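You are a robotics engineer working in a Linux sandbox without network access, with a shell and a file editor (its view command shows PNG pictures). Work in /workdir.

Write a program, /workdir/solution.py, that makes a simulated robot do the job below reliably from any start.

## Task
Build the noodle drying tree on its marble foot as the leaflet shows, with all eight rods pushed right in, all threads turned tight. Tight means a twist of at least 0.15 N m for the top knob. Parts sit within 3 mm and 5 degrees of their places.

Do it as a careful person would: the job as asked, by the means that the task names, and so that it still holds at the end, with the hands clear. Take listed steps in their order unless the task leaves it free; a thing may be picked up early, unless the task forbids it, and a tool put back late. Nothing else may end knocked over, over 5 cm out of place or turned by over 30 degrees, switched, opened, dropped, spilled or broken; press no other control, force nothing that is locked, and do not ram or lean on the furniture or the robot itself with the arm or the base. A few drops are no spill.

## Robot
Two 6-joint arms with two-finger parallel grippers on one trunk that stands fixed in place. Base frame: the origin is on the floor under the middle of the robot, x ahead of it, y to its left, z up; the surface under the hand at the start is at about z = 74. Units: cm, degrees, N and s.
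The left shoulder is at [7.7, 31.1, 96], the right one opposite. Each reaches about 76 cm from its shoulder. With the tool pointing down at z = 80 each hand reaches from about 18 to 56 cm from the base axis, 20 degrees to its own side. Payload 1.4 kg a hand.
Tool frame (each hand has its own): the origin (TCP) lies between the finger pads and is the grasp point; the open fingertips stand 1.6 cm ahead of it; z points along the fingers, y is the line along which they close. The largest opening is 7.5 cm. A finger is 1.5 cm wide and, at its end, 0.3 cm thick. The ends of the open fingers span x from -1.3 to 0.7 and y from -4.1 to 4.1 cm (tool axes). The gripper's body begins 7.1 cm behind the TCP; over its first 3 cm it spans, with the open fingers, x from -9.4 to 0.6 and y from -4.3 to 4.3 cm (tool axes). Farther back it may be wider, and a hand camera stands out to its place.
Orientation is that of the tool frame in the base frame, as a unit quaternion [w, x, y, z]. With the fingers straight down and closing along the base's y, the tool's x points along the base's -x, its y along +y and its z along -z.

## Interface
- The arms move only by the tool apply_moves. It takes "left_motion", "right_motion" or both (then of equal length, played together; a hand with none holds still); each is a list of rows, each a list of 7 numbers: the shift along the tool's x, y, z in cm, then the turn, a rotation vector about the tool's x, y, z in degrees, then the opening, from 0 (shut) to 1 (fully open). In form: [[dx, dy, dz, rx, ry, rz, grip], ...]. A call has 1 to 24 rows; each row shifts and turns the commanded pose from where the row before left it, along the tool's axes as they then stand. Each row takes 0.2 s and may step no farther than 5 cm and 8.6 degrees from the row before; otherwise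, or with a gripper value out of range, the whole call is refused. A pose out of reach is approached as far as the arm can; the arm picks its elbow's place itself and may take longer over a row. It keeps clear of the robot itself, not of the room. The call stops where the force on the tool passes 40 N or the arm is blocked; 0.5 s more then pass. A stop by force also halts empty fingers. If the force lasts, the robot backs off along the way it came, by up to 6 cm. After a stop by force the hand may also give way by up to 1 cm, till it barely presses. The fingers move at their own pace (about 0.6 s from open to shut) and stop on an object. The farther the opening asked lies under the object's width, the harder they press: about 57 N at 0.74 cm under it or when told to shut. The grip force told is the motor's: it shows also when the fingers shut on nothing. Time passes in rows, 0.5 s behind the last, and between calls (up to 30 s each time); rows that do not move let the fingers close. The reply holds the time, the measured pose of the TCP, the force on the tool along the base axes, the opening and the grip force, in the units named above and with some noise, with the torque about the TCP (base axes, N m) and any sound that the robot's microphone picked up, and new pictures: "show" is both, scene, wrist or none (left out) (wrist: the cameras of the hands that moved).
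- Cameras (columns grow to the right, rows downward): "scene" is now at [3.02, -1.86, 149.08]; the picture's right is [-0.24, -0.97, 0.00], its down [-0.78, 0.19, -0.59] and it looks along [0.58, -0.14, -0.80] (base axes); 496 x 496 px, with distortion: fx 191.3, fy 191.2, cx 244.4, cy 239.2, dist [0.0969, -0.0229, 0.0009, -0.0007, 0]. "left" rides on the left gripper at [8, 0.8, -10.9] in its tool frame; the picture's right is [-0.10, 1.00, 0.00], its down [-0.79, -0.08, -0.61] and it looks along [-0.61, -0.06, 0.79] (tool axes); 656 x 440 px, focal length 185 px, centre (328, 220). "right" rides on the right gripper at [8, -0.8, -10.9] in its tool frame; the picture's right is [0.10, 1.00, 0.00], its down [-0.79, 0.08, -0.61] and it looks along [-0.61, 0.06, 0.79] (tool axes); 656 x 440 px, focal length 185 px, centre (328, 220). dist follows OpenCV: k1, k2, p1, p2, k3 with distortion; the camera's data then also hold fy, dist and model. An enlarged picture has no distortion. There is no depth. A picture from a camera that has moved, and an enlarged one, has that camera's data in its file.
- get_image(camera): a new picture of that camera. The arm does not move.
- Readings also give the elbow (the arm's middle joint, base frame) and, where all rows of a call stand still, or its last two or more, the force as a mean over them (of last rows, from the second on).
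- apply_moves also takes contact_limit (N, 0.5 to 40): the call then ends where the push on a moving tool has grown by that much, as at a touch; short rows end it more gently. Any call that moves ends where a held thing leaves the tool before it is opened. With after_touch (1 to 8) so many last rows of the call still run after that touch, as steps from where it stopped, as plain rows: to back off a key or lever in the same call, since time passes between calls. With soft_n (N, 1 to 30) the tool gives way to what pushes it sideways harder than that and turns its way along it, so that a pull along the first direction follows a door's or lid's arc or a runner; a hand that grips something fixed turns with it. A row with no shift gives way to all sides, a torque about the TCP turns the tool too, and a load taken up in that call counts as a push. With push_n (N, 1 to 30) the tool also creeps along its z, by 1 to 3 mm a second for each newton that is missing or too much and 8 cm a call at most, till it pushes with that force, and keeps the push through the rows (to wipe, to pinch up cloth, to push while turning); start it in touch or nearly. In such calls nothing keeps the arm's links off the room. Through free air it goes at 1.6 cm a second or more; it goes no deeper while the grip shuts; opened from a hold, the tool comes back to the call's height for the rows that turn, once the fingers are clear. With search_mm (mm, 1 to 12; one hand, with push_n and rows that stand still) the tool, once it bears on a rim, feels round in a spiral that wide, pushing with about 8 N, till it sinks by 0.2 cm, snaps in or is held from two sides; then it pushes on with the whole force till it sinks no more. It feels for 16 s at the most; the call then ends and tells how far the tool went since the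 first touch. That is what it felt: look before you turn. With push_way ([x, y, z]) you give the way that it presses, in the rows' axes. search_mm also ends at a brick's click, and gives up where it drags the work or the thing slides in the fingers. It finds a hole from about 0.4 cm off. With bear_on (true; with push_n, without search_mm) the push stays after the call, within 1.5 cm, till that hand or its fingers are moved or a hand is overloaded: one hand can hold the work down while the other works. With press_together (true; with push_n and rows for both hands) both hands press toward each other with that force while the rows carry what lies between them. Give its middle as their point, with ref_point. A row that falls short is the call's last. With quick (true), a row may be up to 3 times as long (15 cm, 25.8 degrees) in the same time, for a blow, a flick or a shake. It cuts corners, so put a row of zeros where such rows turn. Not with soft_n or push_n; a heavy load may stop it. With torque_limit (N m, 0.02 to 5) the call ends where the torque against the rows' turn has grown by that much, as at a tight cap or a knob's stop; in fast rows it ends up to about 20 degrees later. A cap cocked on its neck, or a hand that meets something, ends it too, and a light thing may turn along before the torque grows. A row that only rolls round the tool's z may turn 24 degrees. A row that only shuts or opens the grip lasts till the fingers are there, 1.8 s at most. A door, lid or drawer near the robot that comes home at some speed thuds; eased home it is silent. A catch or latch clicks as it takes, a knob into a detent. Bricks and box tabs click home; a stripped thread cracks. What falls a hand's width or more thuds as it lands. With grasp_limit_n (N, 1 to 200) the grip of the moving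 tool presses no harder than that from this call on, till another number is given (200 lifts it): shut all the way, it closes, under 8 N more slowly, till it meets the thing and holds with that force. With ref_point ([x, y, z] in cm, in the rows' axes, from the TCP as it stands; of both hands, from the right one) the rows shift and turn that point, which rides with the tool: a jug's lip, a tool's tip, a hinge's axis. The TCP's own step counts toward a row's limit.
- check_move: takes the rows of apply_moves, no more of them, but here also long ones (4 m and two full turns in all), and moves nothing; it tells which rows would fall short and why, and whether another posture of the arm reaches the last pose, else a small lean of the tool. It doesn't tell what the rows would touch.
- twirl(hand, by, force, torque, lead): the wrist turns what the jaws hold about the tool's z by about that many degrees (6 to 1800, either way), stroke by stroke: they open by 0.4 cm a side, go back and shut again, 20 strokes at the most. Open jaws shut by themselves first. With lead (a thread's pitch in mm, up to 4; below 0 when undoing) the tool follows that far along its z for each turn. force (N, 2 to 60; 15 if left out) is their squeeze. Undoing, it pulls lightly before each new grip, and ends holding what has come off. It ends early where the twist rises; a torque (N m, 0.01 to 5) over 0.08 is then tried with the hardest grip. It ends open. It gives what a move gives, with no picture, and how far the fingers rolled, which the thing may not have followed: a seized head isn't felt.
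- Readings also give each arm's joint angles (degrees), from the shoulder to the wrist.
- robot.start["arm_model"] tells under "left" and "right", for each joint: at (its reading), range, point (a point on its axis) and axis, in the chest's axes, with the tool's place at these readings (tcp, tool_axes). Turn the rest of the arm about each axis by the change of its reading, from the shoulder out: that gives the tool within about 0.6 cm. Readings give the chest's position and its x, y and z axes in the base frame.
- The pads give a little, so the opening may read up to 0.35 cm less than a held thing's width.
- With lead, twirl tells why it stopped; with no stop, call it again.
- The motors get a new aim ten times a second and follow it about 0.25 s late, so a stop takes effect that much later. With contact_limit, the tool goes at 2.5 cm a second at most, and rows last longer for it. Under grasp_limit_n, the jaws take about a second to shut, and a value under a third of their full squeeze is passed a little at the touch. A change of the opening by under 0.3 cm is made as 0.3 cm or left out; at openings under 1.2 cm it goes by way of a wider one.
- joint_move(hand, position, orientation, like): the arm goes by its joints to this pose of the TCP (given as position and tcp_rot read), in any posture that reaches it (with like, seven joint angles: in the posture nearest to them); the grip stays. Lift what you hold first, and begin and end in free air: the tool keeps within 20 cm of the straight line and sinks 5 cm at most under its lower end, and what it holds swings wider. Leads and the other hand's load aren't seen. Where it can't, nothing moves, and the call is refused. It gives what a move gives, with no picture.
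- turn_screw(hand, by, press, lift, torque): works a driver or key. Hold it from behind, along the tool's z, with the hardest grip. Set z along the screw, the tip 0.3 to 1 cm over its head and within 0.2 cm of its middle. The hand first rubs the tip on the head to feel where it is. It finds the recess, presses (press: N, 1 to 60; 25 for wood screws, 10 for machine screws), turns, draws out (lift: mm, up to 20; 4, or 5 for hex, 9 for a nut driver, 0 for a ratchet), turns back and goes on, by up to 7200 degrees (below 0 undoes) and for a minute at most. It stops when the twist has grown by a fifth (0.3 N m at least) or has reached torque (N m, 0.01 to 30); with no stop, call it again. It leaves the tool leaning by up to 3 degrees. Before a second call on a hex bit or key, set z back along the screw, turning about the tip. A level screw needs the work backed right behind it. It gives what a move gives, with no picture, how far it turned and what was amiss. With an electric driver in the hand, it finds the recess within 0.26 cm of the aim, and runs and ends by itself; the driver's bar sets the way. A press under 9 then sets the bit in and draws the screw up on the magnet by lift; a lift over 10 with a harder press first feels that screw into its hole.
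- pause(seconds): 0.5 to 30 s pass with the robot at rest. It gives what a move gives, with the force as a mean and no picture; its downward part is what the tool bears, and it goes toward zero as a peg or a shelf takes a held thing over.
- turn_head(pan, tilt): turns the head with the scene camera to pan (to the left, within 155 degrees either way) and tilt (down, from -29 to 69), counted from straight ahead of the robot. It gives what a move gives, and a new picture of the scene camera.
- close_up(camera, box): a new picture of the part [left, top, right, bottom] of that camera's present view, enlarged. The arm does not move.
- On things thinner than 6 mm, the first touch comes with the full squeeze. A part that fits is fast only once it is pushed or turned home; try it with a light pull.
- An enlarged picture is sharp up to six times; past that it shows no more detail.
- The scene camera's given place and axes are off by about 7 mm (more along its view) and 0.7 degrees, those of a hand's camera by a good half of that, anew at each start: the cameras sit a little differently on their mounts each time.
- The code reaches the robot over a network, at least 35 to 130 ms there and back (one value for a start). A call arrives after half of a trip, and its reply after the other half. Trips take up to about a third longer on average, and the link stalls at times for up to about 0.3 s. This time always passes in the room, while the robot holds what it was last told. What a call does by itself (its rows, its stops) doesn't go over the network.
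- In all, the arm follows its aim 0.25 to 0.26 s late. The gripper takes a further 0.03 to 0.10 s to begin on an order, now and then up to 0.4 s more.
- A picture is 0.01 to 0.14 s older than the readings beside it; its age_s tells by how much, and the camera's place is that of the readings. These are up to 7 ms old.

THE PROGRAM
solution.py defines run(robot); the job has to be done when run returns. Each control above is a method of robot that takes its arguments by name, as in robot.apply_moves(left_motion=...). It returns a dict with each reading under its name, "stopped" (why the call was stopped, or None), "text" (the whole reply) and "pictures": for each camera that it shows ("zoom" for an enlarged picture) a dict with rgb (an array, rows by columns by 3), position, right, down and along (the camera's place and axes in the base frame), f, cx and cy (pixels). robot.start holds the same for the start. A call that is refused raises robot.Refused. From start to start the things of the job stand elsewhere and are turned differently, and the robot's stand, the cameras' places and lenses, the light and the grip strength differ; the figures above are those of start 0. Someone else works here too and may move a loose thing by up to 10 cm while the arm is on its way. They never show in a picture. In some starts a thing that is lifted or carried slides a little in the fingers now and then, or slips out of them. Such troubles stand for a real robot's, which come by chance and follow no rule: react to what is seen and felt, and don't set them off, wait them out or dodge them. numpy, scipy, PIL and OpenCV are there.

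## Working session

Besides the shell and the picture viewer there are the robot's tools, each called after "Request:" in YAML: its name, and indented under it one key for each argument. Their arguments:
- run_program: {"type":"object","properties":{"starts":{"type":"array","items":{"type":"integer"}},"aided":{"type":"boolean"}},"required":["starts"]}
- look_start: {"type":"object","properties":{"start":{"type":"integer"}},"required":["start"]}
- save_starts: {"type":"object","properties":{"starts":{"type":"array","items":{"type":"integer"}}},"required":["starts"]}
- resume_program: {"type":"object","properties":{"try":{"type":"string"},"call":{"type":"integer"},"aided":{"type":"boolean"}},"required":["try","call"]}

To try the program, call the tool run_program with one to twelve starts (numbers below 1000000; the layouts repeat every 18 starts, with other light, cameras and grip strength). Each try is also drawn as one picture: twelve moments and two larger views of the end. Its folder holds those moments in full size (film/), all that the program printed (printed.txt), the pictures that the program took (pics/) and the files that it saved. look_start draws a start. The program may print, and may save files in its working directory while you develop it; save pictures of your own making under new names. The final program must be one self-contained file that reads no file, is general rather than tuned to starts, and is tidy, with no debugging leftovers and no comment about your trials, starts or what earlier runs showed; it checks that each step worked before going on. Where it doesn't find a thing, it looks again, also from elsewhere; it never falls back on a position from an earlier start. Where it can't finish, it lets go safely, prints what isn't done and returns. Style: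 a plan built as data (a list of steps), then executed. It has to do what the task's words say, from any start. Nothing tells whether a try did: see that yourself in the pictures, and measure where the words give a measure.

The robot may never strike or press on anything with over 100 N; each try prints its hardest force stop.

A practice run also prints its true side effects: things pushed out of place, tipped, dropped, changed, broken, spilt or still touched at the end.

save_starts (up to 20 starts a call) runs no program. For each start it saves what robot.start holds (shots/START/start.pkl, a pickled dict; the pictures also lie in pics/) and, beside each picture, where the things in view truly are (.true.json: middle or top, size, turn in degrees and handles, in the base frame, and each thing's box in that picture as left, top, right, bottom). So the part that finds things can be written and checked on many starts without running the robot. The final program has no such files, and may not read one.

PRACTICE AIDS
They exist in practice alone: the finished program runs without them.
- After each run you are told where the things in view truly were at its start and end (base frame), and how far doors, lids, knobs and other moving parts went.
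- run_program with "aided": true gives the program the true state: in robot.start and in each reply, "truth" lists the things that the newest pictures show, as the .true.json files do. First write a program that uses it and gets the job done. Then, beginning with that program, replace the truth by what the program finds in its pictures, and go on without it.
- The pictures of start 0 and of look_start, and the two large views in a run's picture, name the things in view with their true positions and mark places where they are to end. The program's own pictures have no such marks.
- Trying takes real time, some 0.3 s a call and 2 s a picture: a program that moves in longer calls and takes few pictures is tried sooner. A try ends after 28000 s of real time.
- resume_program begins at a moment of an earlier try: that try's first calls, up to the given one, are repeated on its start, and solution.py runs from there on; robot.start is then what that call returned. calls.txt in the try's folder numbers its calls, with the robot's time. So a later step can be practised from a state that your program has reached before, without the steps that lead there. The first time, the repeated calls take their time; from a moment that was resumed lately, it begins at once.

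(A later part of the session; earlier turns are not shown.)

```bash
cd /workdir; cat dev/head.py src/a_geom.py src/b_shape.py src/c_parts.py
```

```text
import functools
import itertools
from dataclasses import dataclass, field

import cv2
import numpy as np
from scipy.optimize import least_squares
from scipy.spatial import ConvexHull, KDTree
from scipy.spatial.distance import cdist
from scipy.spatial.transform import Rotation
# ---------------------------------------------------------------- geometry

X, Y, Z = np.eye(3)


def unit(v):
    v = np.asarray(v, float)
    return v / np.maximum(np.linalg.norm(v, axis=-1, keepdims=True), 1e-12)


def rot(degrees):
    """Rotation matrix of a rotation vector given in degrees."""
    return cv2.Rodrigues(np.radians(np.asarray(degrees, float)))[0]


def rotvec(R):
    return np.degrees(Rotation.from_matrix(R[:3, :3]).as_rotvec())


def pose(p=(0, 0, 0), R=None):
    T = np.eye(4)
    T[:3, 3] = p
    if R is not None:
        T[:3, :3] = R[:3, :3]
    return T


def shift(x=0.0, y=0.0, z=0.0):
    return pose((x, y, z))


def turn(axis, degrees):
    return pose(R=rot(np.asarray(axis, float) * degrees))


def inv(T):
    return pose(-T[:3, :3].T @ T[:3, 3], T[:3, :3].T)


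def apply(T, points):
    return np.asarray(points, float) @ T[:3, :3].T + T[:3, 3]


def nudged(T, d):
    """T shifted by d[:3] and turned about its own origin by d[3:], in the outer axes."""
    return pose(T[:3, 3] + d[:3], rot(d[3:6]) @ T[:3, :3])


def offset(T, base):
    """The nudge that takes base to T."""
    return np.r_[T[:3, 3] - base[:3, 3], rotvec(T[:3, :3] @ base[:3, :3].T)]


def frame(p, z, x=X):
    """Pose at p with its z axis along z and its x axis as near to x as can be."""
    z = unit(z)
    if np.linalg.norm(np.cross(z, x)) < 1e-6:
        x = np.roll(x, 1)
    y = unit(np.cross(z, x))
    return pose(p, np.column_stack([np.cross(y, z), y, z]))


def heading(v):
    return float(np.degrees(np.arctan2(v[1], v[0])))


def level(degrees):
    return np.array([np.cos(np.radians(degrees)), np.sin(np.radians(degrees)), 0.0])


def angle(a, b):
    return float(np.degrees(np.arccos(np.clip(unit(a) @ unit(b), -1, 1))))


def wrap(degrees, period=360.0):
    return (degrees + period / 2) % period - period / 2


def norm(v):
    return float(np.linalg.norm(v))


def twice(T):
    """The rotation of T, for both halves of a nudge."""
    return np.kron(np.eye(2), T[:3, :3])


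def doubt(shifts, turns, axes=np.eye(3)):
    """Covariance of a nudge, from standard deviations in cm and degrees along some axes."""
    deviations = np.r_[np.broadcast_to(shifts, 3), np.broadcast_to(turns, 3)]
    return twice(axes) @ np.diag(deviations ** 2.0) @ twice(axes).T


def firmness(shifts, turns, axes=np.eye(3)):
    """The inverse of that covariance; a deviation may be infinite."""
    return doubt(1 / np.asarray(shifts, float), 1 / np.asarray(turns, float), axes)
# ---------------------------------------------------------------- shapes

class Convex:
    """The convex hull of some points, as planes."""

    def __init__(self, points):
        self.points = np.asarray(points, float)
        planes = np.unique(ConvexHull(self.points).equations.round(6), axis=0)
        self.normals, self.offsets = planes[:, :3], planes[:, 3]
        self.low, self.high = self.points.min(axis=0), self.points.max(axis=0)

    def hides(self, points, eye, grow):
        """Which of the points it hides from the eye, when grown by so much."""
        start = points @ self.normals.T + self.offsets - grow
        rate = (eye - points) @ self.normals.T
        cross = -start / np.where(np.abs(rate) < 1e-9, 1e-9, rate)
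        enter = np.where(rate < 0, cross, 0).max(axis=1)
        leave = np.where(rate >= 0, cross, 1).min(axis=1)
        return np.maximum(enter, 0) < np.minimum(leave, 1)

    def distance(self, points):
        return (points @ self.normals.T + self.offsets).max(axis=-1)


def square(side, centre=(0, 0), degrees=0.0):
    corners = [level(degrees + 45 + 90 * k)[:2] * side / np.sqrt(2) for k in range(4)]
    return np.array(corners) + centre


def circle(radius, count=16):
    return np.array([level(360 * k / count)[:2] * radius for k in range(count)])


def at_height(outline, z):
    return np.column_stack([outline, np.full(len(outline), float(z))])


def block(xs, ys, zs):
    return Convex(list(itertools.product(xs, ys, zs)))


class Shape:
    """A rigid thing as the cameras see it: points on its edges, round flanks, solid pieces."""

    def __init__(self, spacing=0.15, bare=False):
        self.spacing, self.bare = spacing, bare
        self.edges, self.creased = np.zeros((0, 4, 3)), np.zeros(0, bool)
        self.flanks = np.zeros((0, 3))
        self.solids, self.core, self.slabs = [], None, []

    def add(self, rows, sharp=True):
        """Take in edge points as rows of point, tangent and the normals of the two faces."""
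        self.edges = np.concatenate([self.edges, rows])
        self.creased = np.r_[self.creased, [sharp and row[2] @ row[3] < 0.85 for row in rows]]
        return self

    def edge(self, a, b, face, other_face):
        count = max(2, int(norm(b - a) / self.spacing))
        self.add([[a + (b - a) * (k + 0.5) / count, unit(b - a), unit(face), unit(other_face)]
                  for k in range(count)])

    def prism(self, outline, low, high, ends=(True, True), hollow=False):
        """The edges of an upright prism, or of a hole of that form."""
        for a, b, c in zip(outline, np.roll(outline, -1, 0), np.roll(outline, -2, 0)):
            bottom, top = at_height([a, b, c], low), at_height([a, b, c], high)
            side, following = np.cross(np.diff(top, axis=0), Z) * (-1 if hollow else 1)
            if high > low:
                self.edge(bottom[1], top[1], side, following)
            if ends[0]:
                self.edge(bottom[0], bottom[1], side, -Z)
            if ends[1]:
                self.edge(top[0], top[1], side, Z)
        return self

    def tower(self, profile):
        """A square body about z from (side, height) points."""
        rings = [at_height(square(side), z) for side, z in profile]
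        bands = [np.cross(np.roll(a, -1, 0) - a, b - a) for a, b in zip(rings, rings[1:])]
        faces = [[-Z] * 4] + bands + [[Z] * 4]
        for k, ring in enumerate(rings):
            for j in range(4):
                self.edge(ring[j], ring[(j + 1) % 4], faces[k][j], faces[k + 1][j])
        for a, b, band in zip(rings, rings[1:], bands):
            if b[0, 2] > a[0, 2]:
                self.solids.append(Convex(np.vstack([a, b])))
                for j in range(4):
                    self.edge(a[j], b[j], band[j - 1], band[j])
        return self

    def solid(self, outline, low, high):
        self.solids.append(Convex(np.vstack([at_height(outline, low), at_height(outline, high)])))
        return self

    def walls(self, outline, hole, low, high):
        """Solid pieces between an outline and a square hole in it."""
        for a, b in zip(hole, np.roll(hole, -1, 0)):
            out = unit(a + b - 2 * hole.mean(axis=0))
            depth = (outline - a) @ out
            points = list(outline[depth > 0])
            for p, q, u, v in zip(outline, np.roll(outline, -1, 0), depth, np.roll(depth, -1)):
                if u * v < 0:
                    points.append(p + (q - p) * u / (u - v))
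            self.solid(np.array(points), low, high)
        return self

    def ring(self, T, radius, slopes, sharp=True):
        """A circular edge about T's z between two faces, given as (outward, upward) normals."""
        rows, count = [], max(28, int(6 * radius / self.spacing))
        for k in range(count):
            out = level(360 * k / count)
            faces = [unit(out * r + Z * z) for r, z in slopes]
            rows.append(np.array([out * radius, np.cross(Z, out), *faces]) @ T[:3, :3].T)
            rows[-1][0] += T[:3, 3]
        return self.add(rows, sharp)

    def lathe(self, profile, rims=()):
        """A round body about z from (radius, height) points, with sharp edges at the named ones."""
        profile = np.array(profile, float)
        steps = np.diff(profile, axis=0)
        faces = [(0, -1)] + [(dz, -dr) for dr, dz in steps] + [(0, 1)]
        for k, (r, z) in enumerate(profile):
            self.ring(shift(z=z), r, faces[k:k + 2], k in rims)
        for (r, z), (dr, dz) in zip(profile, steps):
            if dz > 0:
                count = max(1, int(dz / self.spacing))
                part = (np.arange(count) + 0.5) / count
                rows = np.column_stack([r + dr * part, z + dz * part, np.full(count, dr / dz)])
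                self.flanks = np.vstack([self.flanks, rows])
                self.solids.append(Convex(np.vstack([at_height(circle(r), z),
                                                     at_height(circle(r + dr), z + dz)])))
        return self

    def slab(self, x, y, halves, top):
        """Note a flat top on which things may lie."""
        self.slabs.append((shift(x, y, top), halves))
        return self

    def outline(self, eye):
        """Points and tangents of the edges that face an eye given in the shape's own frame."""
        points, tangents, first, second = self.edges.transpose(1, 0, 2)
        sight = unit(eye - points)
        facing = np.sort([(sight * first).sum(1), (sight * second).sum(1)], axis=0)
        shown = (facing[1] > 0) & ((facing[0] <= 0) | ((facing[0] > 0.1) & self.creased))
        points, tangents = [points[shown]], [tangents[shown]]
        radius, height, slope = self.flanks.T
        cosine = (radius + slope * (eye[2] - height)) / max(norm(eye[:2]), 1e-6)
        real = np.abs(cosine) < 0.97
        for side in (-1, 1):
            phi = np.arctan2(eye[1], eye[0]) + side * np.arccos(cosine[real])
            out = np.column_stack([np.cos(phi), np.sin(phi), 0 * phi])
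            points.append(out * radius[real, None] + height[real, None] * Z)
            tangents.append(unit(out * slope[real, None] + Z))
        return np.vstack(points), np.vstack(tangents)

    def showing(self, T, eye):
        """The part of that outline which the shape at T does not hide itself."""
        points, tangents = self.outline(apply(inv(T), eye))
        keep = slice(None) if self.bare else ~self.hides(T, apply(T, points), eye, -0.015)
        return points[keep], tangents[keep]

    def hides(self, T, points, eye, grow):
        back = inv(T)
        points, eye = apply(back, points), apply(back, eye)
        hidden, sights = np.zeros(len(points), bool), unit(points - eye)
        for solid in self.solids:
            aside = np.linalg.norm(np.cross(sights, (solid.low + solid.high) / 2 - eye), axis=1)
            near = aside < norm(solid.high - solid.low) / 2 + 2 * abs(grow)
            if near.any():
                hidden[near] |= solid.hides(points[near], eye, grow)
        return hidden

    def corners(self):
        return np.vstack([solid.points for solid in self.solids])

    def filling(self):
        """Points inside the piece that has the thing's colour."""
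        solids, rng = self.core or self.solids, np.random.default_rng(0)
        sizes = np.array([norm(solid.high - solid.low) for solid in solids])
        picks = [solids[k].points for k in rng.choice(len(solids), 50, p=sizes / sizes.sum())]
        return np.array([rng.dirichlet(np.full(len(p), 1.5 / len(p))) @ p * 0.85 + 0.15 * p.mean(axis=0) for p in picks])

    def middle(self):
        points = np.vstack([solid.points for solid in self.core or self.solids])
        return (points.min(axis=0) + points.max(axis=0)) / 2
# ---------------------------------------------------------------- the parts and the hand

TABLE = 74.0
FOOT_HEIGHT, POST_HOLE_DEPTH, STICK_HOLE_DEPTH = 3.2, 2.4, 2.2
STICK_HOLE = (5.0, -5.0)
SHOULDER, POST_TOP, POST_LENGTH = 15.2, 23.7, 24.9
HUB_HEIGHT, SPACER_HEIGHT, KNOB_HEIGHT = 2.6, 3.4, 3.4
ROD_LENGTH, HUB_RADIUS = 14.0, 3.0
RACK = [frame((-ROD_LENGTH / 2, 3.4 * (k - 3.5), 1.3), X, Z) for k in range(8)]


def foot_shape():
    """Origin in the middle of the top face."""
    shape = Shape(0.3).prism(square(15), -FOOT_HEIGHT, 0)
    shape.walls(square(15), square(2.48), -FOOT_HEIGHT, 0).slab(0, 0, (7.5, 7.5), 0)
    shape.slab(0, 0, (1.24, 1.24), 0).slab(*STICK_HOLE, (0.55, 0.55), 0)
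    shape.spacing = 0.12
    shape.prism(square(2.48), -POST_HOLE_DEPTH, 0, (False, True), hollow=True)
    return shape.prism(square(1.09, STICK_HOLE), -STICK_HOLE_DEPTH, 0, (False, True), hollow=True)


def stick_shape():
    """Origin at the blue end."""
    shape = Shape(0.12).tower([(0.69, 0), (1, 0.3), (1, 14)]).prism(square(1), 11, 11, (True, False))
    shape.core = Shape().solid(square(0.8), 0, 11).solids
    return shape


def post_shape():
    """Origin at the thick end."""
    profile = [(2, 0), (2.4, 0.3), (2.4, SHOULDER), (1.6, SHOULDER), (1.6, POST_TOP - 0.3), (1.2, POST_TOP)]
    return Shape(0.15).tower(profile).lathe([(0.36, POST_TOP), (0.36, POST_LENGTH)], rims=(1,))


def hub_shape(hole_turn):
    """Origin in the middle of the underside; the rods' holes face along x and y."""
    outline = np.array([apply(turn(Z, 90 * k), (3, y, 0))[:2] for k in range(4) for y in (-1.8, 1.8)])
    hole = square(1.66, degrees=hole_turn)
    shape = Shape(0.15).prism(outline, 0, HUB_HEIGHT).prism(hole, 0, HUB_HEIGHT, hollow=True)
    for k in range(4):
        mouth = frame(level(90 * k) * 3 + Z * HUB_HEIGHT / 2, level(90 * k))
        shape.ring(mouth, 0.52, [(0, 1), (0, -1)])
    return shape.walls(outline, hole, 0, HUB_HEIGHT)


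def spacer_shape():
    shape = Shape(0.1).prism(square(2.57), 0, SPACER_HEIGHT)
    shape.prism(square(1.67), 0, SPACER_HEIGHT, hollow=True)
    return shape.walls(square(2.57), square(1.67), 0, SPACER_HEIGHT)


def knob_shape():
    profile = [(1.39, 0), (1.39, 1.3), (1.69, 2.0), (1.59, 2.8), (0.89, KNOB_HEIGHT)]
    return Shape(0.08).lathe(profile, rims=(0, 4))


def rod_shape():
    profile = [(0.37, 0), (0.5, 0.15), (0.5, ROD_LENGTH - 0.15), (0.37, ROD_LENGTH)]
    return Shape(0.2).lathe(profile, rims=(0, 3))


def board_shape(length, width, bars):
    """Origin in the middle of the top face; bars run along y, given as (x, y, length, height)."""
    outline = square(1) * (length, width)
    shape = Shape(0.5).prism(outline, -1, 0).solid(outline, -1, 0).slab(0, 0, (length / 2, width / 2), 0)
    shape.core = shape.solids[:1]
    for x, y, span, height in bars:
        shape.solid(square(1) * (0.85, span) + (x, y), 0, height).slab(x, y, (0.42, span / 2), min(height, 0.8))
    return shape


def leaflet_shape(width=42.0, back=0.42):
    """Origin in the middle of the lower edge; it leans back along x. Only its lowest strip is drawn."""
    def sheet(height):
        return np.array([(0, -1, 0), (back, -1, 1), (back, 1, 1), (0, 1, 0)]) * (height, width / 2, height)

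    shape, front, strip = Shape(0.4, bare=True), np.array([-1, 0, back]), sheet(5)
    for k in (0, 2, 3):
        shape.edge(strip[k], strip[(k + 1) % 4], front, -front)
    shape.core, shape.solids = ([Convex(np.vstack([sheet(h), sheet(h) + 0.3 * X]))] for h in (5, 27))
    return shape


SHAPES = {'post board': board_shape(29, 26, [(-6.1, 4.5, 3, 0.8), (2.9, 4.5, 3, 0.8), (6.7, 10, 4, 0.4)]),
          'rod board': board_shape(19, 28, [(x, 0, 26.4, 1.25) for x in (-5, 5)]),
          'leaflet': leaflet_shape(), 'foot': foot_shape(), 'stick': stick_shape(), 'post': post_shape(),
          'dark hub': hub_shape(0), 'spacer': spacer_shape(), 'red hub': hub_shape(45),
          'knob': knob_shape(), 'rod': rod_shape()}


def kind_of(name):
    return name.rstrip(' 0123456789')


def shape_of(name):
    return SHAPES[kind_of(name)]


PLATE = Shape().solid(square(1) * (23, 80) + (4.7, 0), 87, 90)
OPEN = 7.5
FINGER_SECTIONS = [(1.6, -0.6, 0, 0.3), (0.9, -1.0, 0, 0.4), (-1.1, -2.8, 0.05, 0.75),
                   (-4.0, -5.6, 0.2, 1.95), (-6.5, -9.4, 0.3, 2.9)]
FINGER_EDGES = [((0.58, 0.33, 1.2), (0.59, 0.70, -0.9)), ((0.63, 1.03, -1.9), (0.64, 2.16, -4.6)),
                ((-0.95, -0.04, 0.9), (-4.15, 0.16, -2.6)), ((0.58, 0.04, 1.6), (0.58, 0.18, 1.6))]


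@functools.cache
def gripper_shape(gap):
    """The gripper in the tool frame: the fingers' outlines and all that blocks a view."""
    shape = Shape(0.12, bare=True)
    for side in (-1, 1):
        for a, b in np.add(FINGER_EDGES, (0, gap / 2, 0)) * (1, side, 1):
            shape.edge(a, b, X - Z, Z - X)
        for pair in zip(FINGER_SECTIONS, FINGER_SECTIONS[1:]):
            shape.solids.append(Convex([(x, side * (gap / 2 + y), z) for z, back, *ys in pair
                                        for x in (back, 0.65) for y in ys]))
    half = max(4.3, gap / 2 + 2.9)
    shape.solids.append(block((-9.4, 0.65), (-half, half), (-9.8, -6.3)))
    shape.solids.append(block((-7.4, -1.4), (-3, 3), (-22, -9.8)))
    return shape
```

```bash
cd /workdir; cat src/c_view.py src/c_wfind.py
```

```text
# ---------------------------------------------------------------- pictures and edge fitting

DIRECTIONS = 12
# Hue and its leeway in degrees, least and most saturation.
COLOURS = {'red': (0, 13, 0.45, 1), 'brown': (19, 13, 0.3, 1), 'wood': (42, 20, 0.1, 1),
           'blue': (212, 22, 0.3, 1), 'green': (135, 48, 0.08, 1), 'pale': (0, 180, 0, 0.33)}


def direction_of(normals):
    return np.round(np.arctan2(normals[:, 1], normals[:, 0]) / np.pi * DIRECTIONS).astype(int) % DIRECTIONS


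class View:
    """A picture, the pose of its camera and the things that may stand in its way."""

    def __init__(self, picture, camera, name=None):
        self.rgb = np.ascontiguousarray(picture['rgb'])
        self.f, self.centre = picture['f'], np.array([picture['cx'], picture['cy']]) - 0.5
        self.camera, self.name, self.screens, self.crossed = camera, name, [], set()
        self.size = np.array(self.rgb.shape[1::-1])
        self.bend, self.slopes, self.maps, self.tints = np.eye(4), {}, {}, {}
        self.blanked = np.zeros(self.rgb.shape[:2], bool)

    def project(self, points):
        local = apply(inv(self.camera), points)
        return local[..., :2] / np.maximum(local[..., 2:], 0.5) * self.f + self.centre

    def ray(self, pixel):
        local = np.concatenate([(pixel - self.centre) / self.f, np.ones_like(pixel[..., :1])], -1)
        return unit(local @ self.camera[:3, :3].T)

    def at_level(self, pixel, z):
        ray, eye = self.ray(np.asarray(pixel, float)), self.camera[:3, 3]
        return eye + ray * (z - eye[2]) / ray[..., 2:]

    def inside(self, pixels, margin=3):
        return np.all((pixels > margin) & (pixels < self.size - 1 - margin), axis=-1)

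    def slope(self, blur):
        """The picture's gradients along columns and rows, in lightness and two colour axes."""
        if blur not in self.slopes:
            smooth = cv2.GaussianBlur(self.rgb.astype(np.float32), (0, 0), blur)
            mix = np.array([[0.33, 0.34, 0.33], [0.9, -0.9, 0], [0.4, 0.4, -0.8]], np.float32)
            tones = np.log(smooth + 35) @ mix.T * (100 * blur)
            self.slopes[blur] = [cv2.Sobel(tones, -1, *order, scale=1 / 8)
                                 for order in ((1, 0), (0, 1))]
        return self.slopes[blur]

    def strength(self, pixels, normals, blur, along=(0,)):
        """How clearly an edge with the given normal runs through each pixel (rows of pixels)."""
        nx, ny = normals[..., 0, None], normals[..., 1, None]
        tangents = normals[..., ::-1] * (-1, 1)
        gx = gy = 0
        for step in along:
            at = (pixels + tangents * step).astype(np.float32)
            columns, rows = (cv2.remap(s, at, None, cv2.INTER_LINEAR) for s in self.slope(blur))
            gx, gy = gx + columns / len(along), gy + rows / len(along)
        across = np.linalg.norm(gx * nx + gy * ny, axis=-1)
        return np.maximum(across - np.linalg.norm(gy * nx - gx * ny, axis=-1), 0)

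    def evidence(self, reach):
        """For each direction of normals: how surely a sharp edge runs within reach of each pixel."""
        if reach in self.maps:
            return self.maps[reach]
        if reach:
            disc = cv2.getStructuringElement(cv2.MORPH_ELLIPSE, (2 * reach + 1,) * 2)
            maps = np.array([cv2.blur(cv2.dilate(m, disc), (reach | 1,) * 2) for m in self.evidence(0)])
        else:
            (gx, gy), maps = self.slope(1.0), []
            for k in range(DIRECTIONS):
                nx, ny = map(float, level(180 * k / DIRECTIONS)[:2])
                ys, xs = np.mgrid[-4:5, -4:5]
                line = np.maximum(1 - np.abs(xs * nx + ys * ny), 0) * (np.hypot(xs, ys) < 4.5)
                across, along = (np.sqrt(cv2.transform(cv2.filter2D(g, -1, line / line.sum()) ** 2, np.ones((1, 3))))
                                 for g in (cv2.addWeighted(gx, nx, gy, ny, 0), cv2.addWeighted(gy, nx, gx, -ny, 0)))
                maps.append(cv2.morphologyEx(np.maximum(across - along, 0), cv2.MORPH_TOPHAT, np.ones((7, 7))))
            maps = np.array(maps) ** 2
            maps /= maps + max(1.3 ** 2, 12 * float(np.percentile(maps[:, ::5, ::5], 80)))
        self.maps[reach] = maps
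        return maps

    def blank(self, mask, directions=None):
        """Leave a part of the picture, or its edges of some directions, out of further searches."""
        self.maps = {0: self.evidence(0)}
        for k in range(DIRECTIONS) if directions is None else directions:
            self.maps[0][k % DIRECTIONS][mask] = 0.3
        self.blanked |= mask & (directions is None)

    def tint(self, colour):
        """Where the picture has a colour."""
        if colour not in self.tints:
            tones = cv2.cvtColor(cv2.blur(self.rgb, (3, 3)) / np.float32(255), cv2.COLOR_RGB2HSV)
            (hue, saturation, _), (middle, width, least, most) = cv2.split(tones), COLOURS[colour]
            mask = (np.abs(wrap(hue - middle)) <= width) & (saturation >= least) & (saturation <= most)
            self.tints[colour] = mask & ~(self.tint('green') & (saturation > 0.15)) if colour == 'pale' else mask
        return self.tints[colour]

    def hidden(self, points):
        hidden = np.zeros(len(points), bool)
        for screen, place, grow in self.screens:
            hidden |= screen.hides(place, points, self.camera[:3, 3], grow)
        return hidden

    def visible(self, shape, T):
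        """The edge points of a shape at T that show in this picture, with their tangents."""
        points, tangents = shape.showing(T, self.camera[:3, 3])
        keep = self.inside(self.project(apply(T, points)))
        keep[keep] = ~self.hidden(apply(T, points[keep]))
        return points[keep], tangents[keep]

    def trace(self, T, points, tangents):
        """Pixels of edge points and the edges' normals there."""
        pixels = self.project(apply(T, points))
        run = unit(self.project(apply(T, points + 0.01 * tangents)) - pixels)
        return pixels, run[:, ::-1] * (1, -1)

    def rates(self, T, points, normals):
        """Pixels that edge points move along their normals for each unit of a nudge of T."""
        world = apply(T, points)
        local = apply(inv(self.camera), world)
        push = np.column_stack([normals, -(normals * local[:, :2]).sum(1) / local[:, 2]])
        push = (push * self.f / local[:, 2:]) @ self.camera[:3, :3].T
        return np.hstack([push, np.radians(np.cross(world - T[:3, 3], push))])


def nearest_edges(view, pixels, normals, reach):
    """Distance along each normal to the likeliest edge, and a weight for it."""
    span = int(np.ceil(2.5 * reach)) + 1
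    steps = np.arange(-span, span + 1.0)
    lines = pixels[:, None] + normals[:, None] * steps[:, None]
    blur = 1.0 if reach < 5 else 1.8
    power = view.strength(lines, normals[:, None], blur, (-2, 0, 2))
    left, mid, right = power[:, :-2], power[:, 1:-1], power[:, 2:]
    peak = (mid > left) & (mid >= right)
    place = steps[1:-1] + 0.5 * (left - right) / np.minimum(left - 2 * mid + right, -1e-6) * peak
    weight = peak * mid ** 2 / (mid ** 2 + 2.0 ** 2)
    liking = weight * mid ** 0.3 * np.exp(-0.5 * (place / reach) ** 2)
    rows, best = np.arange(len(pixels)), liking.argmax(axis=1)
    return place[rows, best], weight[rows, best]


@dataclass
class Fit:
    pose: np.ndarray
    information: np.ndarray
    support: float
    count: int


def refine(views, shape, T, prior, belief, reaches=(8, 5, 3, 2, 1.2, 1.0)):
    """Fit a shape's pose to the edges in the views, starting at T and drawn toward prior."""
    information, support, count = np.zeros((6, 6)), 0.0, 0
    for reach in reaches:
        rates, gaps, weights = [], [], []
        for view in views:
            points, tangents = view.visible(shape, T)
            if len(points):
                pixels, normals = view.trace(T, points, tangents)
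                gap, weight = nearest_edges(view, pixels, normals, reach)
                rates.append(view.rates(T, points, normals))
                gaps.append(gap)
                weights.append(weight)
        if not rates:
            return Fit(T, np.zeros((6, 6)), 0.0, 0)
        rates, gaps, weights = np.vstack(rates), np.concatenate(gaps), np.concatenate(weights)
        step, drift, count = np.zeros(6), offset(T, prior), len(gaps)
        for _ in range(4):
            trust = weights / (1 + ((gaps - rates @ step) / (0.7 * reach)) ** 2) ** 2
            scaled = rates * (trust * min(0.25, 25 / count) / (0.5 * reach) ** 2)[:, None]
            information = scaled.T @ rates
            step = np.linalg.solve(information + belief, scaled.T @ gaps - belief @ drift)
        T = nudged(T, step)
        support = float(np.mean(weights * np.exp(-0.5 * ((gaps - rates @ step) / 1.2) ** 2)))
    return Fit(T, information, support, count)


def spread(count, most):
    return np.linspace(0, count - 1, min(count, most)).astype(int)


def promising(view, shape, prior, cov, tries):
    """A few poses near a prior at which the picture bears the shape's edges out best."""
    points, tangents = view.visible(shape, prior)
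    some = spread(len(points), 120)
    normals = view.trace(prior, points[some], tangents[some])[1]
    rates, arms = view.rates(prior, points[some], normals), points[some] @ prior[:3, :3].T
    metric, belief, rng = rates.T @ rates / len(some), np.linalg.inv(cov), np.random.default_rng(0)
    width = np.sqrt(np.trace(metric @ cov))
    if width < 1.5:
        return [prior]

    def scores(nudges, reach):
        turns = Rotation.from_rotvec(nudges[:, 3:], degrees=True).as_matrix()
        pixels = view.project(arms @ turns.transpose(0, 2, 1) + (prior[:3, 3] + nudges[:, None, :3]))
        columns, rows = np.clip(np.round(pixels).astype(int), 0, view.size - 1).transpose(2, 0, 1)
        found = view.evidence(reach)[direction_of(normals), rows, columns].mean(axis=1)
        return found - 0.003 * ((nudges @ belief) * nudges).sum(axis=1)

    def best_apart(nudges, reach, count):
        nudges, kept = nudges[np.argsort(-scores(nudges, reach))[:1000]], []
        while len(nudges) and len(kept) < count:
            kept.append(nudges[0])
            nudges = nudges[(((nudges - nudges[0]) @ metric) * (nudges - nudges[0])).sum(axis=1) > reach ** 2]
        return np.array(kept)

    reaches = [reach for reach in (10, 5, 3, 2) if reach < max(width / 1.5, 2.5)]
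    nudges = rng.multivariate_normal(np.zeros(6), 1.7 * cov, 4000)
    for wider, reach in zip(reaches, reaches[1:] + [1]):
        kept = best_apart(nudges, wider, 6 * wider)
        near = rng.multivariate_normal(np.zeros(6), np.linalg.inv(2 * belief + 4 * metric / wider ** 2), 100)
        nudges = (kept[:, None] + np.vstack([near, np.zeros(6)])).reshape(-1, 6)
    return [nudged(prior, d) for d in best_apart(nudges, 1, tries)]


def locate(view, shape, prior, cov, tries=3):
    """The best fit of a shape within about three standard deviations of a prior pose."""
    if len(view.visible(shape, prior)[0]) < 8:
        return Fit(prior, np.zeros((6, 6)), 0.0, 0)
    belief = np.linalg.inv(cov)
    fits = [refine([view], shape, T, prior, belief, (3, 2, 1.2, 1.0)) for T in promising(view, shape, prior, cov, tries)]
    return max(fits, key=lambda f: f.support - 0.003 * offset(f.pose, prior) @ belief @ offset(f.pose, prior))


def unbiased(fit, prior, cov):
    """The fit with the prior's pull taken out, for a filter that holds that prior itself."""
    pull = np.linalg.solve(cov, offset(fit.pose, prior))
    step = np.linalg.solve(fit.information + 0.05 * np.linalg.inv(cov), pull)
    return Fit(nudged(fit.pose, step), fit.information, fit.support, fit.count)
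# ---------------------------------------------------------------- finding things in a picture

SCALE = 12.0    # pixels to the cm in a view from above
# For each kind: its colour, and how it may lie as (tilt, spins about its own axis, span of headings).
SLIGHT_SPINS = tuple(range(0, 90, 6))
HUB_LIES = [(0, (0,), 90), (16, SLIGHT_SPINS, 360), (90, (0, 45), 180)]
LOOKS = {'post board': ('wood', [(0, (0,), 180)]), 'rod board': ('wood', [(0, (0,), 180)]),
         'leaflet': ('pale', [(0, (0,), 120)]), 'foot': ('pale', [(0, (0,), 360)]),
         'stick': ('blue', [(90, (0,), 360)]), 'post': ('wood', [(90, (0,), 360)]),
         'dark hub': ('brown', HUB_LIES), 'red hub': ('red', HUB_LIES),
         'spacer': ('wood', [(0, (0,), 90), (25, SLIGHT_SPINS[::2], 360), (90, (0,), 180), (70, (0,), 360)]),
         'knob': ('brown', [(0, (0,), 1), (25, (0,), 360), (78, (0,), 360), (100, (0,), 360), (180, (0,), 1)]),
         'rod': ('wood', [(90, (0,), 180)])}
STANDING = ('foot', 'post board', 'rod board', 'leaflet')


def view_from_above(views, low, high):
    """Pictures from one viewpoint, joined into one that looks straight down on a part of the table."""
    eye = views[0].camera[:3, 3]
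    size = np.round((np.asarray(high) - low) * SCALE).astype(int)[::-1]
    picture = {'rgb': np.zeros((size[1], size[0], 3), np.uint8), 'f': SCALE * (eye[2] - TABLE),
               'cx': (high[1] - eye[1]) * SCALE, 'cy': (high[0] - eye[0]) * SCALE}
    plan = View(picture, frame(eye, -Z, -Y), views[0].name)
    plan.bend, plan.blanked[:] = inv(views[0].camera) @ plan.camera, True
    for view in views:
        lenses = [np.array([[v.f, 0, v.centre[0]], [0, v.f, v.centre[1]], [0, 0, 1]]) for v in (view, plan)]
        warp = lenses[1] @ plan.bend[:3, :3].T @ np.linalg.inv(lenses[0])
        seen = cv2.warpPerspective(np.ones(view.rgb.shape[:2], np.uint8), warp, size, flags=cv2.INTER_NEAREST)
        seen = cv2.erode(seen, np.ones((9, 9))) > 0
        smooth = cv2.GaussianBlur(view.rgb, (0, 0), max(0.1, 0.4 * (view.f / plan.f - 1)))
        plan.rgb[seen], plan.blanked[seen] = cv2.warpPerspective(smooth, warp, size, flags=cv2.INTER_CUBIC)[seen], False
    return plan


def filled(view, polygons, grow=0):
    """A mask of the convex hulls of some groups of pixels."""
    mask = np.zeros(view.rgb.shape[:2], np.uint8)
    for pixels in polygons:
        cv2.fillConvexPoly(mask, cv2.convexHull(np.clip(np.round(pixels), -1e4, 1e4).astype(np.int32)), 1)
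    return cv2.dilate(mask, np.ones((2 * grow + 1,) * 2)) > 0


def table_top(view):
    """The mask of the green table with all that lies on it."""
    green = cv2.morphologyEx(view.tint('green').astype(np.uint8), cv2.MORPH_OPEN, np.ones((25, 25)))
    return filled(view, [np.argwhere(green[::4, ::4])[:, ::-1] * 4] if green.any() else [])


def footprint(view, name, T, grow):
    return filled(view, [view.project(apply(T, solid.points)) for solid in shape_of(name).solids], grow)


def cross_out(view, name, T):
    """Blank what a known thing accounts for; where parts may lie on it, only its rims."""
    if not shape_of(name).slabs:
        view.blank(footprint(view, name, T, 2))
    for top, halves in shape_of(name).slabs:
        rim = apply(T @ top, at_height(square(2) * halves, 0))
        rim = view.project(np.stack([rim, at_height(rim[:, :2], TABLE)], axis=1))
        for sides in ((0, 1), (2, 3)), ((1, 2), (3, 0)):
            strips = [np.vstack([rim[a], rim[b]]) for a, b in sides]
            k = direction_of(strips[0][2:3] - strips[0][:1])[0] + DIRECTIONS // 2
            view.blank(filled(view, strips, 3), (k - 1, k, k + 1))


def candidates(view, kind, lie, colour, allowed, count):
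    """Rough poses at which a thing, lying in one way, best matches edges and colour from above."""
    shape, (tilt, spins, span) = SHAPES[kind], lie
    corners = shape.corners() - shape.middle
    radius = min(np.linalg.norm(corners, axis=1).max(), 20)
    reach = 3 if radius < 6 else 4 if radius < 9 else 6
    step, stride = np.degrees(1.4 * reach / SCALE / radius), 2 * reach // 3
    if len(spins) > 2:
        turns = [rot(level(way) * tilt) @ rot(Z * spin) for way in range(0, span, 45) for spin in spins]
    else:
        ways = np.arange(-span / 2, span / 2, step)
        turns = [rot(Z * way) @ rot(Y * tilt) @ rot(Z * spin) for way in ways for spin in spins]
    edges, tints = view.evidence(reach).reshape(-1), colour.astype(np.float32)
    near = cv2.blur(tints, (int(SCALE * min(radius, 6)),) * 2) > (0.08 if kind in ('stick', 'rod') else 0.3)
    spots = np.argwhere((allowed & near)[::stride, ::stride])[:, ::-1] * stride
    tiles = np.unique(spots // (0.25 * view.f), axis=0, return_inverse=True)[1].ravel()
    flat, found = np.array([1, view.size[0]]), []
    for here, R in itertools.product([spots[tiles == tile] for tile in np.unique(tiles)], turns):
        height, centre = TABLE + 0.7 * (kind not in STANDING) - (corners @ R[2]).min(), here.mean(axis=0)
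        T = pose(view.at_level(centre, height), R) @ pose(-shape.middle)
        fill = np.round(view.project(apply(T, shape.filling)) - centre).astype(int) @ flat
        share = tints.take((here @ flat)[:, None] + fill, mode='clip').mean(axis=1)
        here, share = here[share > 0.45], share[share > 0.45]
        points, tangents = shape.showing(T, view.camera[:3, 3]) if len(here) else ([], [])
        if len(points):
            some = spread(len(points), 70)
            pixels, normals = view.trace(T, points[some], tangents[some])
            rim = np.round(pixels - centre).astype(int) @ flat + direction_of(normals) * tints.size
            scores = edges.take((here @ flat)[:, None] + rim, mode='clip').mean(axis=1) * share ** 0.5
            place = view.at_level(here[scores.argmax()], height)
            found.append((scores.max(), pose(place, R) @ pose(-shape.middle)))
    return [T for _, T in sorted(found, key=lambda f: -f[0])[:count]]


def lowered(view, kind, T, room):
    """A pose moved along the line of sight till the thing rests on what is under it."""
    sight = unit(apply(T, SHAPES[kind].middle) - view.camera[:3, 3])
    shifts = np.arange(-4.5, 4, 0.05)[:, None] * sight / -sight[2]
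    points = apply(T, part_points(kind))
    sunk = room.height(points[spread(len(points), 150)] + shifts[:, None]) < -0.3
    return pose(shifts[max(0, sunk.argmax() - 6)]) @ T


def lying_doubt(kind, T, across, height, tilt, yaw):
    """The doubt about a thing on the table, given for its middle."""
    carry = lever(-T[:3, :3] @ SHAPES[kind].middle)
    return carry @ doubt((across, across, height), (tilt, tilt, yaw)) @ carry.T


def lies_flat(T):
    return np.abs(T[2, :3]).max() > np.cos(np.radians(5))


def tilt_doubt(kind, T):
    return 0.4 if kind in STANDING else 1.5 if lies_flat(T) else 6.0


def mark_for(view, shape, T, colour):
    """How well edges and colour bear a pose out, from 0 to 1, and how much of the thing shows."""
    points, tangents = view.visible(shape, T)
    inner = apply(T, shape.filling)
    inner = view.project(inner[~view.hidden(inner)])
    columns, rows = np.round(inner[view.inside(inner)]).astype(int).T
    if len(points) < 12 or len(rows) < 0.4 * len(shape.filling):
        return 0.0, 0
    pixels, normals = view.trace(T, points, tangents)
    edges = view.evidence(0)[(direction_of(normals), *np.round(pixels).astype(int).T[::-1])]
    length = np.hypot(*(view.project(apply(T, points + shape.spacing * tangents)) - pixels).T)
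    return float(np.average(edges, weights=length) * colour[rows, columns].mean() ** 0.5), length.sum()


def sighting(view, kind, T):
    """Fit a thing near a rough pose; gives a rank among its like, the mark and the pose."""
    belief = np.linalg.inv(lying_doubt(kind, T, 0.4, 0.6, tilt_doubt(kind, T), 4))
    fineness = view.f / norm(T[:3, 3] - view.camera[:3, 3]) / SCALE * (2 if kind in STANDING else 1)
    reaches = [reach for reach in (12, 7, 4, 2.5) if reach < 5.5 * fineness] + [1.5, 1]
    T = refine([view], SHAPES[kind], T, T, belief, reaches).pose
    mark, length = mark_for(view, SHAPES[kind], T, view.tint(LOOKS[kind][0]) & ~view.blanked)
    return (mark - 0.35) * length ** 0.5 * (1 if lies_flat(T) else 0.85), mark, T


def search(view, kind, allowed, room, sharp=None, guesses=()):
    """The likeliest pose of a kind of thing in a view from above, and its mark.

    The poses are judged in the sharp view, if there is one, along with any guesses.
    """
    tint, lies = LOOKS[kind]
    colour, found = view.tint(tint) & ~view.blanked, [(-np.inf, 0.0, None)]
    for T in guesses:
        found.append(sighting(sharp, kind, locate(sharp, SHAPES[kind], T, lying_doubt(kind, T, 0.5, 0.2, 1, 3)).pose))
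    for lie in lies:
        for T in candidates(view, kind, lie, colour, allowed, 8 if len(lies) == 1 else 4):
            found.append(sighting(sharp or view, kind, T if kind in STANDING else lowered(view, kind, T, room)))
    return max(found, key=lambda f: f[0])[1:]
```

```bash
cd /workdir; cat src/d_kin.py src/e_belief.py src/f_plan.py
```

```text
# ---------------------------------------------------------------- the arms' kinematics

SIDE = {'left': 1, 'right': -1}
UPPER_ARM, FOREARM, WRIST, HAND = 26.4, (24.5, 6.0), 7.4, (16.63, 4.4)
JOINT_LOW = np.array([-148, -88, 2, -88, 2, -118.0])
JOINT_HIGH = np.array([173, 118, 175, 88, 178, 118.0])
TOOL_AXES = np.array([[0, 0, 1], [0, 1, 0], [-1, 0, 0.0]])
DOWN = np.diag([-1.0, 1.0, -1.0])


def arm_base(hand):
    return np.array([6.0, 30.0 * SIDE[hand], 96.0])


def joint_axes(hand):
    side = SIDE[hand]
    return np.array([-side * Z, Y, Y, Y, side * Z, -side * X])


@functools.cache
def joint_terms(hand):
    """Each joint's transform, as the terms that go with 1, the angle's sine and its versine."""
    terms = np.zeros((3, 6, 4, 4))
    places = [arm_base(hand), (2, 0, 0), (0, 0, UPPER_ARM), (FOREARM[0], 0, FOREARM[1]), WRIST * X, 0 * X]
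    for k, (place, axis) in enumerate(zip(places, joint_axes(hand))):
        cross = np.cross(np.eye(3), axis)
        terms[0, k], terms[1, k, :3, :3], terms[2, k, :3, :3] = pose(place), cross, cross @ cross
    return terms


def links(hand, q):
    """The frames after each of the six joints, and the tool's; q may hold rows of postures."""
    angles = np.radians(q - np.array([0, 0, 90, 0, 90, 0]))[..., None, None]
    fixed, sine, versine = joint_terms(hand)
    steps = np.moveaxis(fixed + np.sin(angles) * sine + (1 - np.cos(angles)) * versine, -3, 0)
    return list(itertools.accumulate([*steps, pose((HAND[0], 0, -HAND[1]), TOOL_AXES)], np.matmul))


def joints_for(hand, T):
    """Joint angles that put the tool at T; beyond the arm's length the elbow's goes negative."""
    side = SIDE[hand]
    wrist = apply(T, (-HAND[1], 0, -HAND[0])) - arm_base(hand)
    swing = heading(wrist)
    axes = rot(-swing * Z) @ T[:3, :3] @ TOOL_AXES.T
    pitch = wrap(np.degrees(np.arctan2(-axes[2, 0], axes[0, 0])) - 45) + 45
    yaw = np.degrees(np.arcsin(np.clip(axes[1, 0], -1, 1)))
    roll = np.degrees(np.arctan2(-axes[1, 2], axes[1, 1]))
    out = np.hypot(wrist[0], wrist[1]) - 2 - WRIST * np.cos(np.radians(pitch))
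    up = wrist[2] + WRIST * np.sin(np.radians(pitch))
    span, fore = np.hypot(out, up), np.hypot(*FOREARM)
    bend = np.arccos(np.clip((span ** 2 - UPPER_ARM ** 2 - fore ** 2) / (2 * UPPER_ARM * fore), -1, 1))
    shoulder = np.degrees(np.arctan2(out, up) - np.arctan2(fore * np.sin(bend),
                                                           UPPER_ARM + fore * np.cos(bend)))
    elbow = np.degrees(bend + np.arctan2(FOREARM[1], FOREARM[0]))
    elbow -= 20 * max(0.0, span - UPPER_ARM - fore)
    return np.array([-side * swing, shoulder, elbow, pitch - shoulder - elbow + 90,
                     90 + side * yaw, -side * roll])


def slack(q):
    """Degrees that the joints have to spare; elbow and wrist are to stay bent."""
    return float(min((q - JOINT_LOW).min(), (JOINT_HIGH - q).min(), (q[2] - 28) / 2,
                     q[4] - 12, 168 - q[4]))


def aimed(p, bearing=0.0, pitch=0.0, roll=0.0):
    """Tool pose at p: fingers down, raised by pitch toward the bearing, then rolled."""
    return pose(p, rot(Z * bearing) @ rot(-Y * pitch) @ DOWN @ rot(Z * roll))


def jacobian(hand, q, point):
    """Motion of a point that rides with the tool, in metres and radians, per radian of each joint."""
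    frames = np.array(links(hand, q)[:6])
    axes = np.einsum('kij,kj->ki', frames[:, :3, :3], joint_axes(hand))
    return np.hstack([np.cross(axes, point - frames[:, :3, 3]) / 100, axes]).T
# ---------------------------------------------------------------- what is known, and how well

LINK_MASSES = [(1, (0, 0, 13), 1.3), (2, (12, 0, 4), 1.0), (3, (4, 0, 2), 0.45),
               (4, (2, 0, 0), 0.4), (5, (8, 0, -1), 0.8)]
# An arm's errors: six joint offsets, the sag of four joints, and a nudge that holds only nearby.
ZEROS, SAG, LOCAL = slice(0, 6), slice(6, 10), slice(10, 16)
ARM_DOUBT = np.r_[0.6, 1.0, 1.2, 2.5, 2.0, 3.0, 0.05, 0.1, 0.3, 0.3, [0.06] * 3, [0.2] * 3]
USUAL_SAG = (0.05, 0.15, 0.45, 0.45)


def mount(hand):
    """Where a hand's camera is meant to sit in the tool frame."""
    side = SIDE[hand]
    return frame((8, 0.8 * side, -10.9), (-0.6085, -0.0596 * side, 0.791), (-0.0975 * side, 0.995, 0))


def gravity_torques(hand, q):
    frames = np.array(links(hand, q)[:6])
    axes = np.einsum('kij,kj->ki', frames[:, :3, :3], joint_axes(hand))
    torques = np.zeros(6)
    for link, centre, mass in LINK_MASSES:
        levers = apply(frames[link], centre) - frames[:link + 1, :3, 3]
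        torques[:link + 1] += (np.cross(levers, -0.0981 * mass * Z) * axes[:link + 1]).sum(axis=1)
    return torques


def lever(arm):
    """Turns a nudge about one point into the same nudge about a point that far away."""
    matrix = np.eye(6)
    matrix[:3, 3:] = np.radians(np.cross(np.eye(3), arm).T)
    return matrix


class Belief:
    """A Kalman filter over the arms' errors and the poses of cameras and things.

    Each pose is kept relative to a parent: the room, the head, a hand or another thing.
    """

    def __init__(self):
        self.values, self.slots, self.parents, self.cov = {}, {}, {}, np.zeros((0, 0))
        self.motors, self.head = {}, np.eye(4)
        for hand in SIDE:
            self.put(hand, np.r_[np.zeros(6), USUAL_SAG, np.zeros(6)], np.diag(ARM_DOUBT ** 2))
            self.put(hand + ' camera', mount(hand), doubt(0.35, 0.3), hand)
        self.put('scene camera', np.eye(4), doubt((0.5, 0.5, 0.9), 0.5), 'head')

    def __getitem__(self, name):
        """The pose of something in the room."""
        if name is None or name == 'head':
            return self.head if name else np.eye(4)
        if name in SIDE:
            return nudged(links(name, self.joints(name))[-1], self.values[name][LOCAL])
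        return self[self.parents[name]] @ self.values[name]

    def joint_errors(self, hand, q):
        errors = self.values[hand]
        return errors[ZEROS] + np.r_[0, errors[SAG], 0] * gravity_torques(hand, q)

    def joints(self, hand):
        return self.motors[hand] + self.joint_errors(hand, self.motors[hand])

    def motors_for(self, hand, T):
        """What the motors read when the tool truly is at T."""
        q = joints_for(hand, nudged(T, -self.values[hand][LOCAL]))
        return q - self.joint_errors(hand, q - self.joint_errors(hand, q))

    def moved(self, hand, motors):
        """Take in new motor readings; the farther the arm went, the less its local error holds."""
        kept = np.exp(-norm(motors - self.motors.get(hand, motors)) / 60)
        self.motors[hand] = motors
        local = np.arange(len(self.cov))[self.slots[hand]][LOCAL]
        self.values[hand][LOCAL] *= kept
        self.cov[local] *= kept
        self.cov[:, local] *= kept
        self.cov[local, local] += (1 - kept ** 2) * ARM_DOUBT[LOCAL] ** 2

    def put(self, name, value, cov, parent=None):
        """Enter something anew, unrelated to all else."""
        if name not in self.slots:
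            self.slots[name] = slice(len(self.cov), len(self.cov) + len(cov))
            self.cov = np.pad(self.cov, (0, len(cov)))
        slot = self.slots[name]
        self.cov[slot], self.cov[:, slot] = 0, 0
        self.values[name], self.parents[name], self.cov[slot, slot] = value, parent, cov

    def loosen(self, name, cov):
        """Allow for a thing having moved; cov is given in the room's axes."""
        slot, back = self.slots[name], twice(self[self.parents[name]]).T
        self.cov[slot, slot] += back @ cov @ back.T

    def rates(self, name, point):
        """The nudge about a point that something undergoes for a unit of each unknown."""
        rates = np.zeros((6, len(self.cov)))
        while name in self.slots:
            carry = lever(point - self[name][:3, 3])
            if name in SIDE:
                joints = jacobian(name, self.joints(name), point)
                joints[:3] *= np.radians(100)
                sag = (joints * gravity_torques(name, self.motors[name]))[:, 1:5]
                rates[:, self.slots[name]] = np.hstack([joints, sag, carry])
            else:
                rates[:, self.slots[name]] = carry @ twice(self[self.parents[name]])
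            name = self.parents[name]
        return rates

    def between(self, name, other):
        point = self[name][:3, 3]
        return self.rates(name, point) - self.rates(other, point)

    def doubt(self, name, other=None):
        """Covariance of where something is in relation to something else."""
        rates = self.between(name, other)
        return rates @ self.cov @ rates.T + doubt(0.002, 0.01)

    def attach(self, name, parent):
        """From now on a thing goes with a new parent."""
        change = np.eye(len(self.cov))
        change[self.slots[name]] = twice(self[parent]).T @ self.between(name, parent)
        self.cov = change @ self.cov @ change.T
        self.values[name], self.parents[name] = inv(self[parent]) @ self[name], parent

    def relate(self, name, other, T, information, noise=0.0):
        """Take in that something is at T, supposing that the other is where it is believed to be."""
        rates, miss = self.between(name, other), offset(T, self[name])
        shared = self.cov @ rates.T
        gain = shared @ information @ np.linalg.inv(np.eye(6) + (rates @ shared + noise) @ information)
        step = gain @ miss
        self.cov -= gain @ shared.T
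        self.cov = (self.cov + self.cov.T) / 2
        for key, value in self.values.items():
            part = step[self.slots[key]]
            self.values[key] = nudged(value, part) if value.ndim == 2 else value + part
# ---------------------------------------------------------------- room for the arms

ARM_SOLIDS = [(1, block((-4.5, 4.5), (-5.5, 5.5), (0, 31))), (2, block((-4, 28), (-4.5, 4.5), (0.5, 10.5))),
              (3, block((-4, 11), (-4.5, 4.5), (-4, 7.5)))]
CAMERA_SOLIDS = [block((6.6, 10), (-2.2, 2.2), (-14, -10.6)), block((-2, 7), (-1.4, 1.4), (-13, -11.8))]


def surface_points(solids, spacing=1.0):
    """Points along the lines between each solid's corners."""
    points = []
    for solid in solids:
        for a, b in itertools.combinations(solid.points, 2):
            points.append(np.linspace(a, b, 2 + int(norm(b - a) / spacing)))
    points = np.vstack(points)
    return points[np.unique((points / (0.7 * spacing)).round(), axis=0, return_index=True)[1]]


def grid(xs, ys, zs):
    return np.stack(np.meshgrid(xs, ys, zs), axis=-1).reshape(-1, 3)


TRUNK = np.vstack([grid([16.0], np.arange(-41, 42, 1.5), [86.0, 88.0, 90.0]),
                   grid(np.arange(-6, 16, 2.0), np.r_[-41, np.arange(-20, 21, 2.5), 41], [90.0]),
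                   grid([4.0], [-3.0, 0, 3.0], np.arange(90, 150, 2.0))])


@functools.cache
def part_points(kind):
    if kind == 'leaflet':
        a, b, _, d = SHAPES[kind].solids[0].points[:4]
        return a + grid(np.linspace(0, 1, 22), np.linspace(0, 1, 30), [0])[:, :2] @ [b - a, d - a]
    return surface_points(SHAPES[kind].solids[1 if 'board' in kind else 0:], 1.5 if kind == 'foot' else 0.6)


@dataclass
class Room:
    """What an arm has to keep clear of: points, and slabs given as (pose of the top, half sizes)."""
    points: np.ndarray
    slabs: list

    def height(self, points):
        """For each row of points, how far the nearest is from the table and the slabs."""
        least = points[..., 2] - TABLE
        for top, halves in self.slabs:
            local = apply(inv(top), points)
            beside = (np.abs(local[..., :2]) - halves).max(axis=-1)
            least = np.minimum(least, np.maximum(local[..., 2], beside))
        return least.min(axis=-1)

    def drop(self, points):
        """How far some points may sink till one rests on the table or well inside a slab."""
        least = points[:, 2].min() - TABLE
        for top, halves in self.slabs:
            local = apply(inv(top), points)
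            over = np.all(np.abs(local[:, :2]) + 0.8 * (min(halves) > 3) < halves, axis=1)
            least = local[over, 2].min(initial=least)
        return least


class Body:
    """An arm with its hand at one opening and what it holds, as convex pieces.

    The fingers' distances count so many times as much as those of the rest.
    """

    def __init__(self, hand, gap, load=None, fingers=1.0):
        *tips, palm, wrist = gripper_shape(round(gap, 1)).solids
        if load is not None:
            kind, grip = load
            tips.append(Convex(apply(grip, SHAPES[kind].corners())))
        self.hand = hand
        self.groups = [(6, tips, fingers), (6, [palm, wrist] + CAMERA_SOLIDS, 1.0)]
        self.groups += [(link, [solid], 1.0) for link, solid in ARM_SOLIDS]
        self.corners = [np.vstack([solid.points for solid in solids]) for _, solids, _ in self.groups]

    def clearances(self, postures, room, enough=4.0):
        frames, least = links(self.hand, np.asarray(postures)), np.full(len(postures), enough)
        for (link, solids, weight), corners in zip(self.groups, self.corners):
            axes, places = frames[link][:, :3, :3], frames[link][:, :3, 3]
            if link == 6:
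                world = corners @ axes.transpose(0, 2, 1) + places[:, None]
                least = np.minimum(least, weight * room.height(world))
            low, high = corners.min(axis=0), corners.max(axis=0)
            middles, radius = axes @ (low + high) / 2 + places, norm(high - low) / 2 + enough
            points = room.points[within(room.points, middles.min(axis=0), middles.max(axis=0), radius)]
            rows, columns = np.nonzero(cdist(middles, points) < radius)
            local = np.einsum('ki,kij->kj', points[columns] - places[rows], axes[rows])
            for solid in solids:
                near = within(local, solid.low, solid.high, enough / weight)
                np.minimum.at(least, rows[near], weight * solid.distance(local[near]))
        return least

    def clearance(self, q, room):
        return float(self.clearances([q], room)[0])

    def points(self, q):
        frames = links(self.hand, q)
        return np.vstack([apply(frames[link], surface_points(solids, 2.0)) for link, solids, _ in self.groups])


def within(points, low, high, margin):
    return np.all((points > low - margin) & (points < high + margin), axis=1)


def joint_steps(a, b, degrees):
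    travel = np.abs(b - a) @ (1.6, 1.4, 1.2, 0.8, 0.7, 0.5)
    return np.linspace(a, b, 2 + int(travel / degrees))[1:]


def route(body, start, goal, room):
    """Corners of a free way in joint space, as wide of everything as may be; or None."""
    ends = np.array([start, goal])
    at_ends = body.clearances(ends, room) - 0.15

    def free(margin, a, b):
        postures = joint_steps(a, b, 2.5)
        needed = np.minimum((at_ends + 0.02 * margin * cdist(postures, ends, 'cityblock')).min(axis=1), margin)
        return all((body.clearances(postures[k::4], room, margin) >= needed[k::4]).all()
                   for k in (3, 1, 0, 2) if k < len(postures))

    for margin, tries in ((2.5, 250), (1.6, 500), (0.9, 1500)):
        way = grown_way(body.hand, start, goal, functools.partial(free, margin), tries)
        if way is not None:
            return straightened(way, functools.partial(free, margin))
    return None


def grown_way(hand, start, goal, free, tries):
    """Grow trees of free steps from both ends till they meet; lifts and retreats are tried first."""
    if free(start, goal):
        return [start, goal]
    rng = np.random.default_rng(1)
    low = np.maximum(np.minimum(start, goal) - (25, 35, 35, 45, 45, 60), JOINT_LOW + (6, 6, 20, 6, 12, 6))
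    high = np.minimum(np.maximum(start, goal) + (25, 15, 25, 35, 45, 60), JOINT_HIGH - (6, 6, 8, 6, 12, 6))
    trees = [[[start]], [[goal]]]
    for k in range(tries):
        own, other = trees[k % 2], trees[1 - k % 2]
        if k < 8 or k % 6 < 2:
            branch = own[rng.integers(len(own))]
            T = links(hand, branch[-1])[-1]
            away = rng.uniform(0, 8) * Z - rng.uniform(0, 6) * T[:3, 2] + rng.normal(0, min(k / 10, 3), 3)
            q = np.clip(joints_for(hand, pose(away) @ T), low, high)
        else:
            target = rng.uniform(low, high)
            branch = min(own, key=lambda way: norm(way[-1] - target))
            q = branch[-1] + (target - branch[-1]) * min(1, rng.uniform(8, 45) / norm(target - branch[-1]))
        if free(branch[-1], q):
            own.append(branch + [q])
            meeting = min(other, key=lambda way: norm(way[-1] - q))
            if free(q, meeting[-1]):
                way = own[-1] + meeting[::-1]
                return way[::-1] if k % 2 else way
    return None


def straightened(way, free):
    for _ in range(3):
        way = [way[0]] + [q for a, b in zip(way, way[1:]) for q in ((a + b) / 2, b)]
        kept, k = [way[0]], 0
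        while k < len(way) - 1:
            k = next(j for j in range(len(way) - 1, k, -1) if j == k + 1 or free(way[k], way[j]))
            kept.append(way[k])
        way = kept
    return way
```

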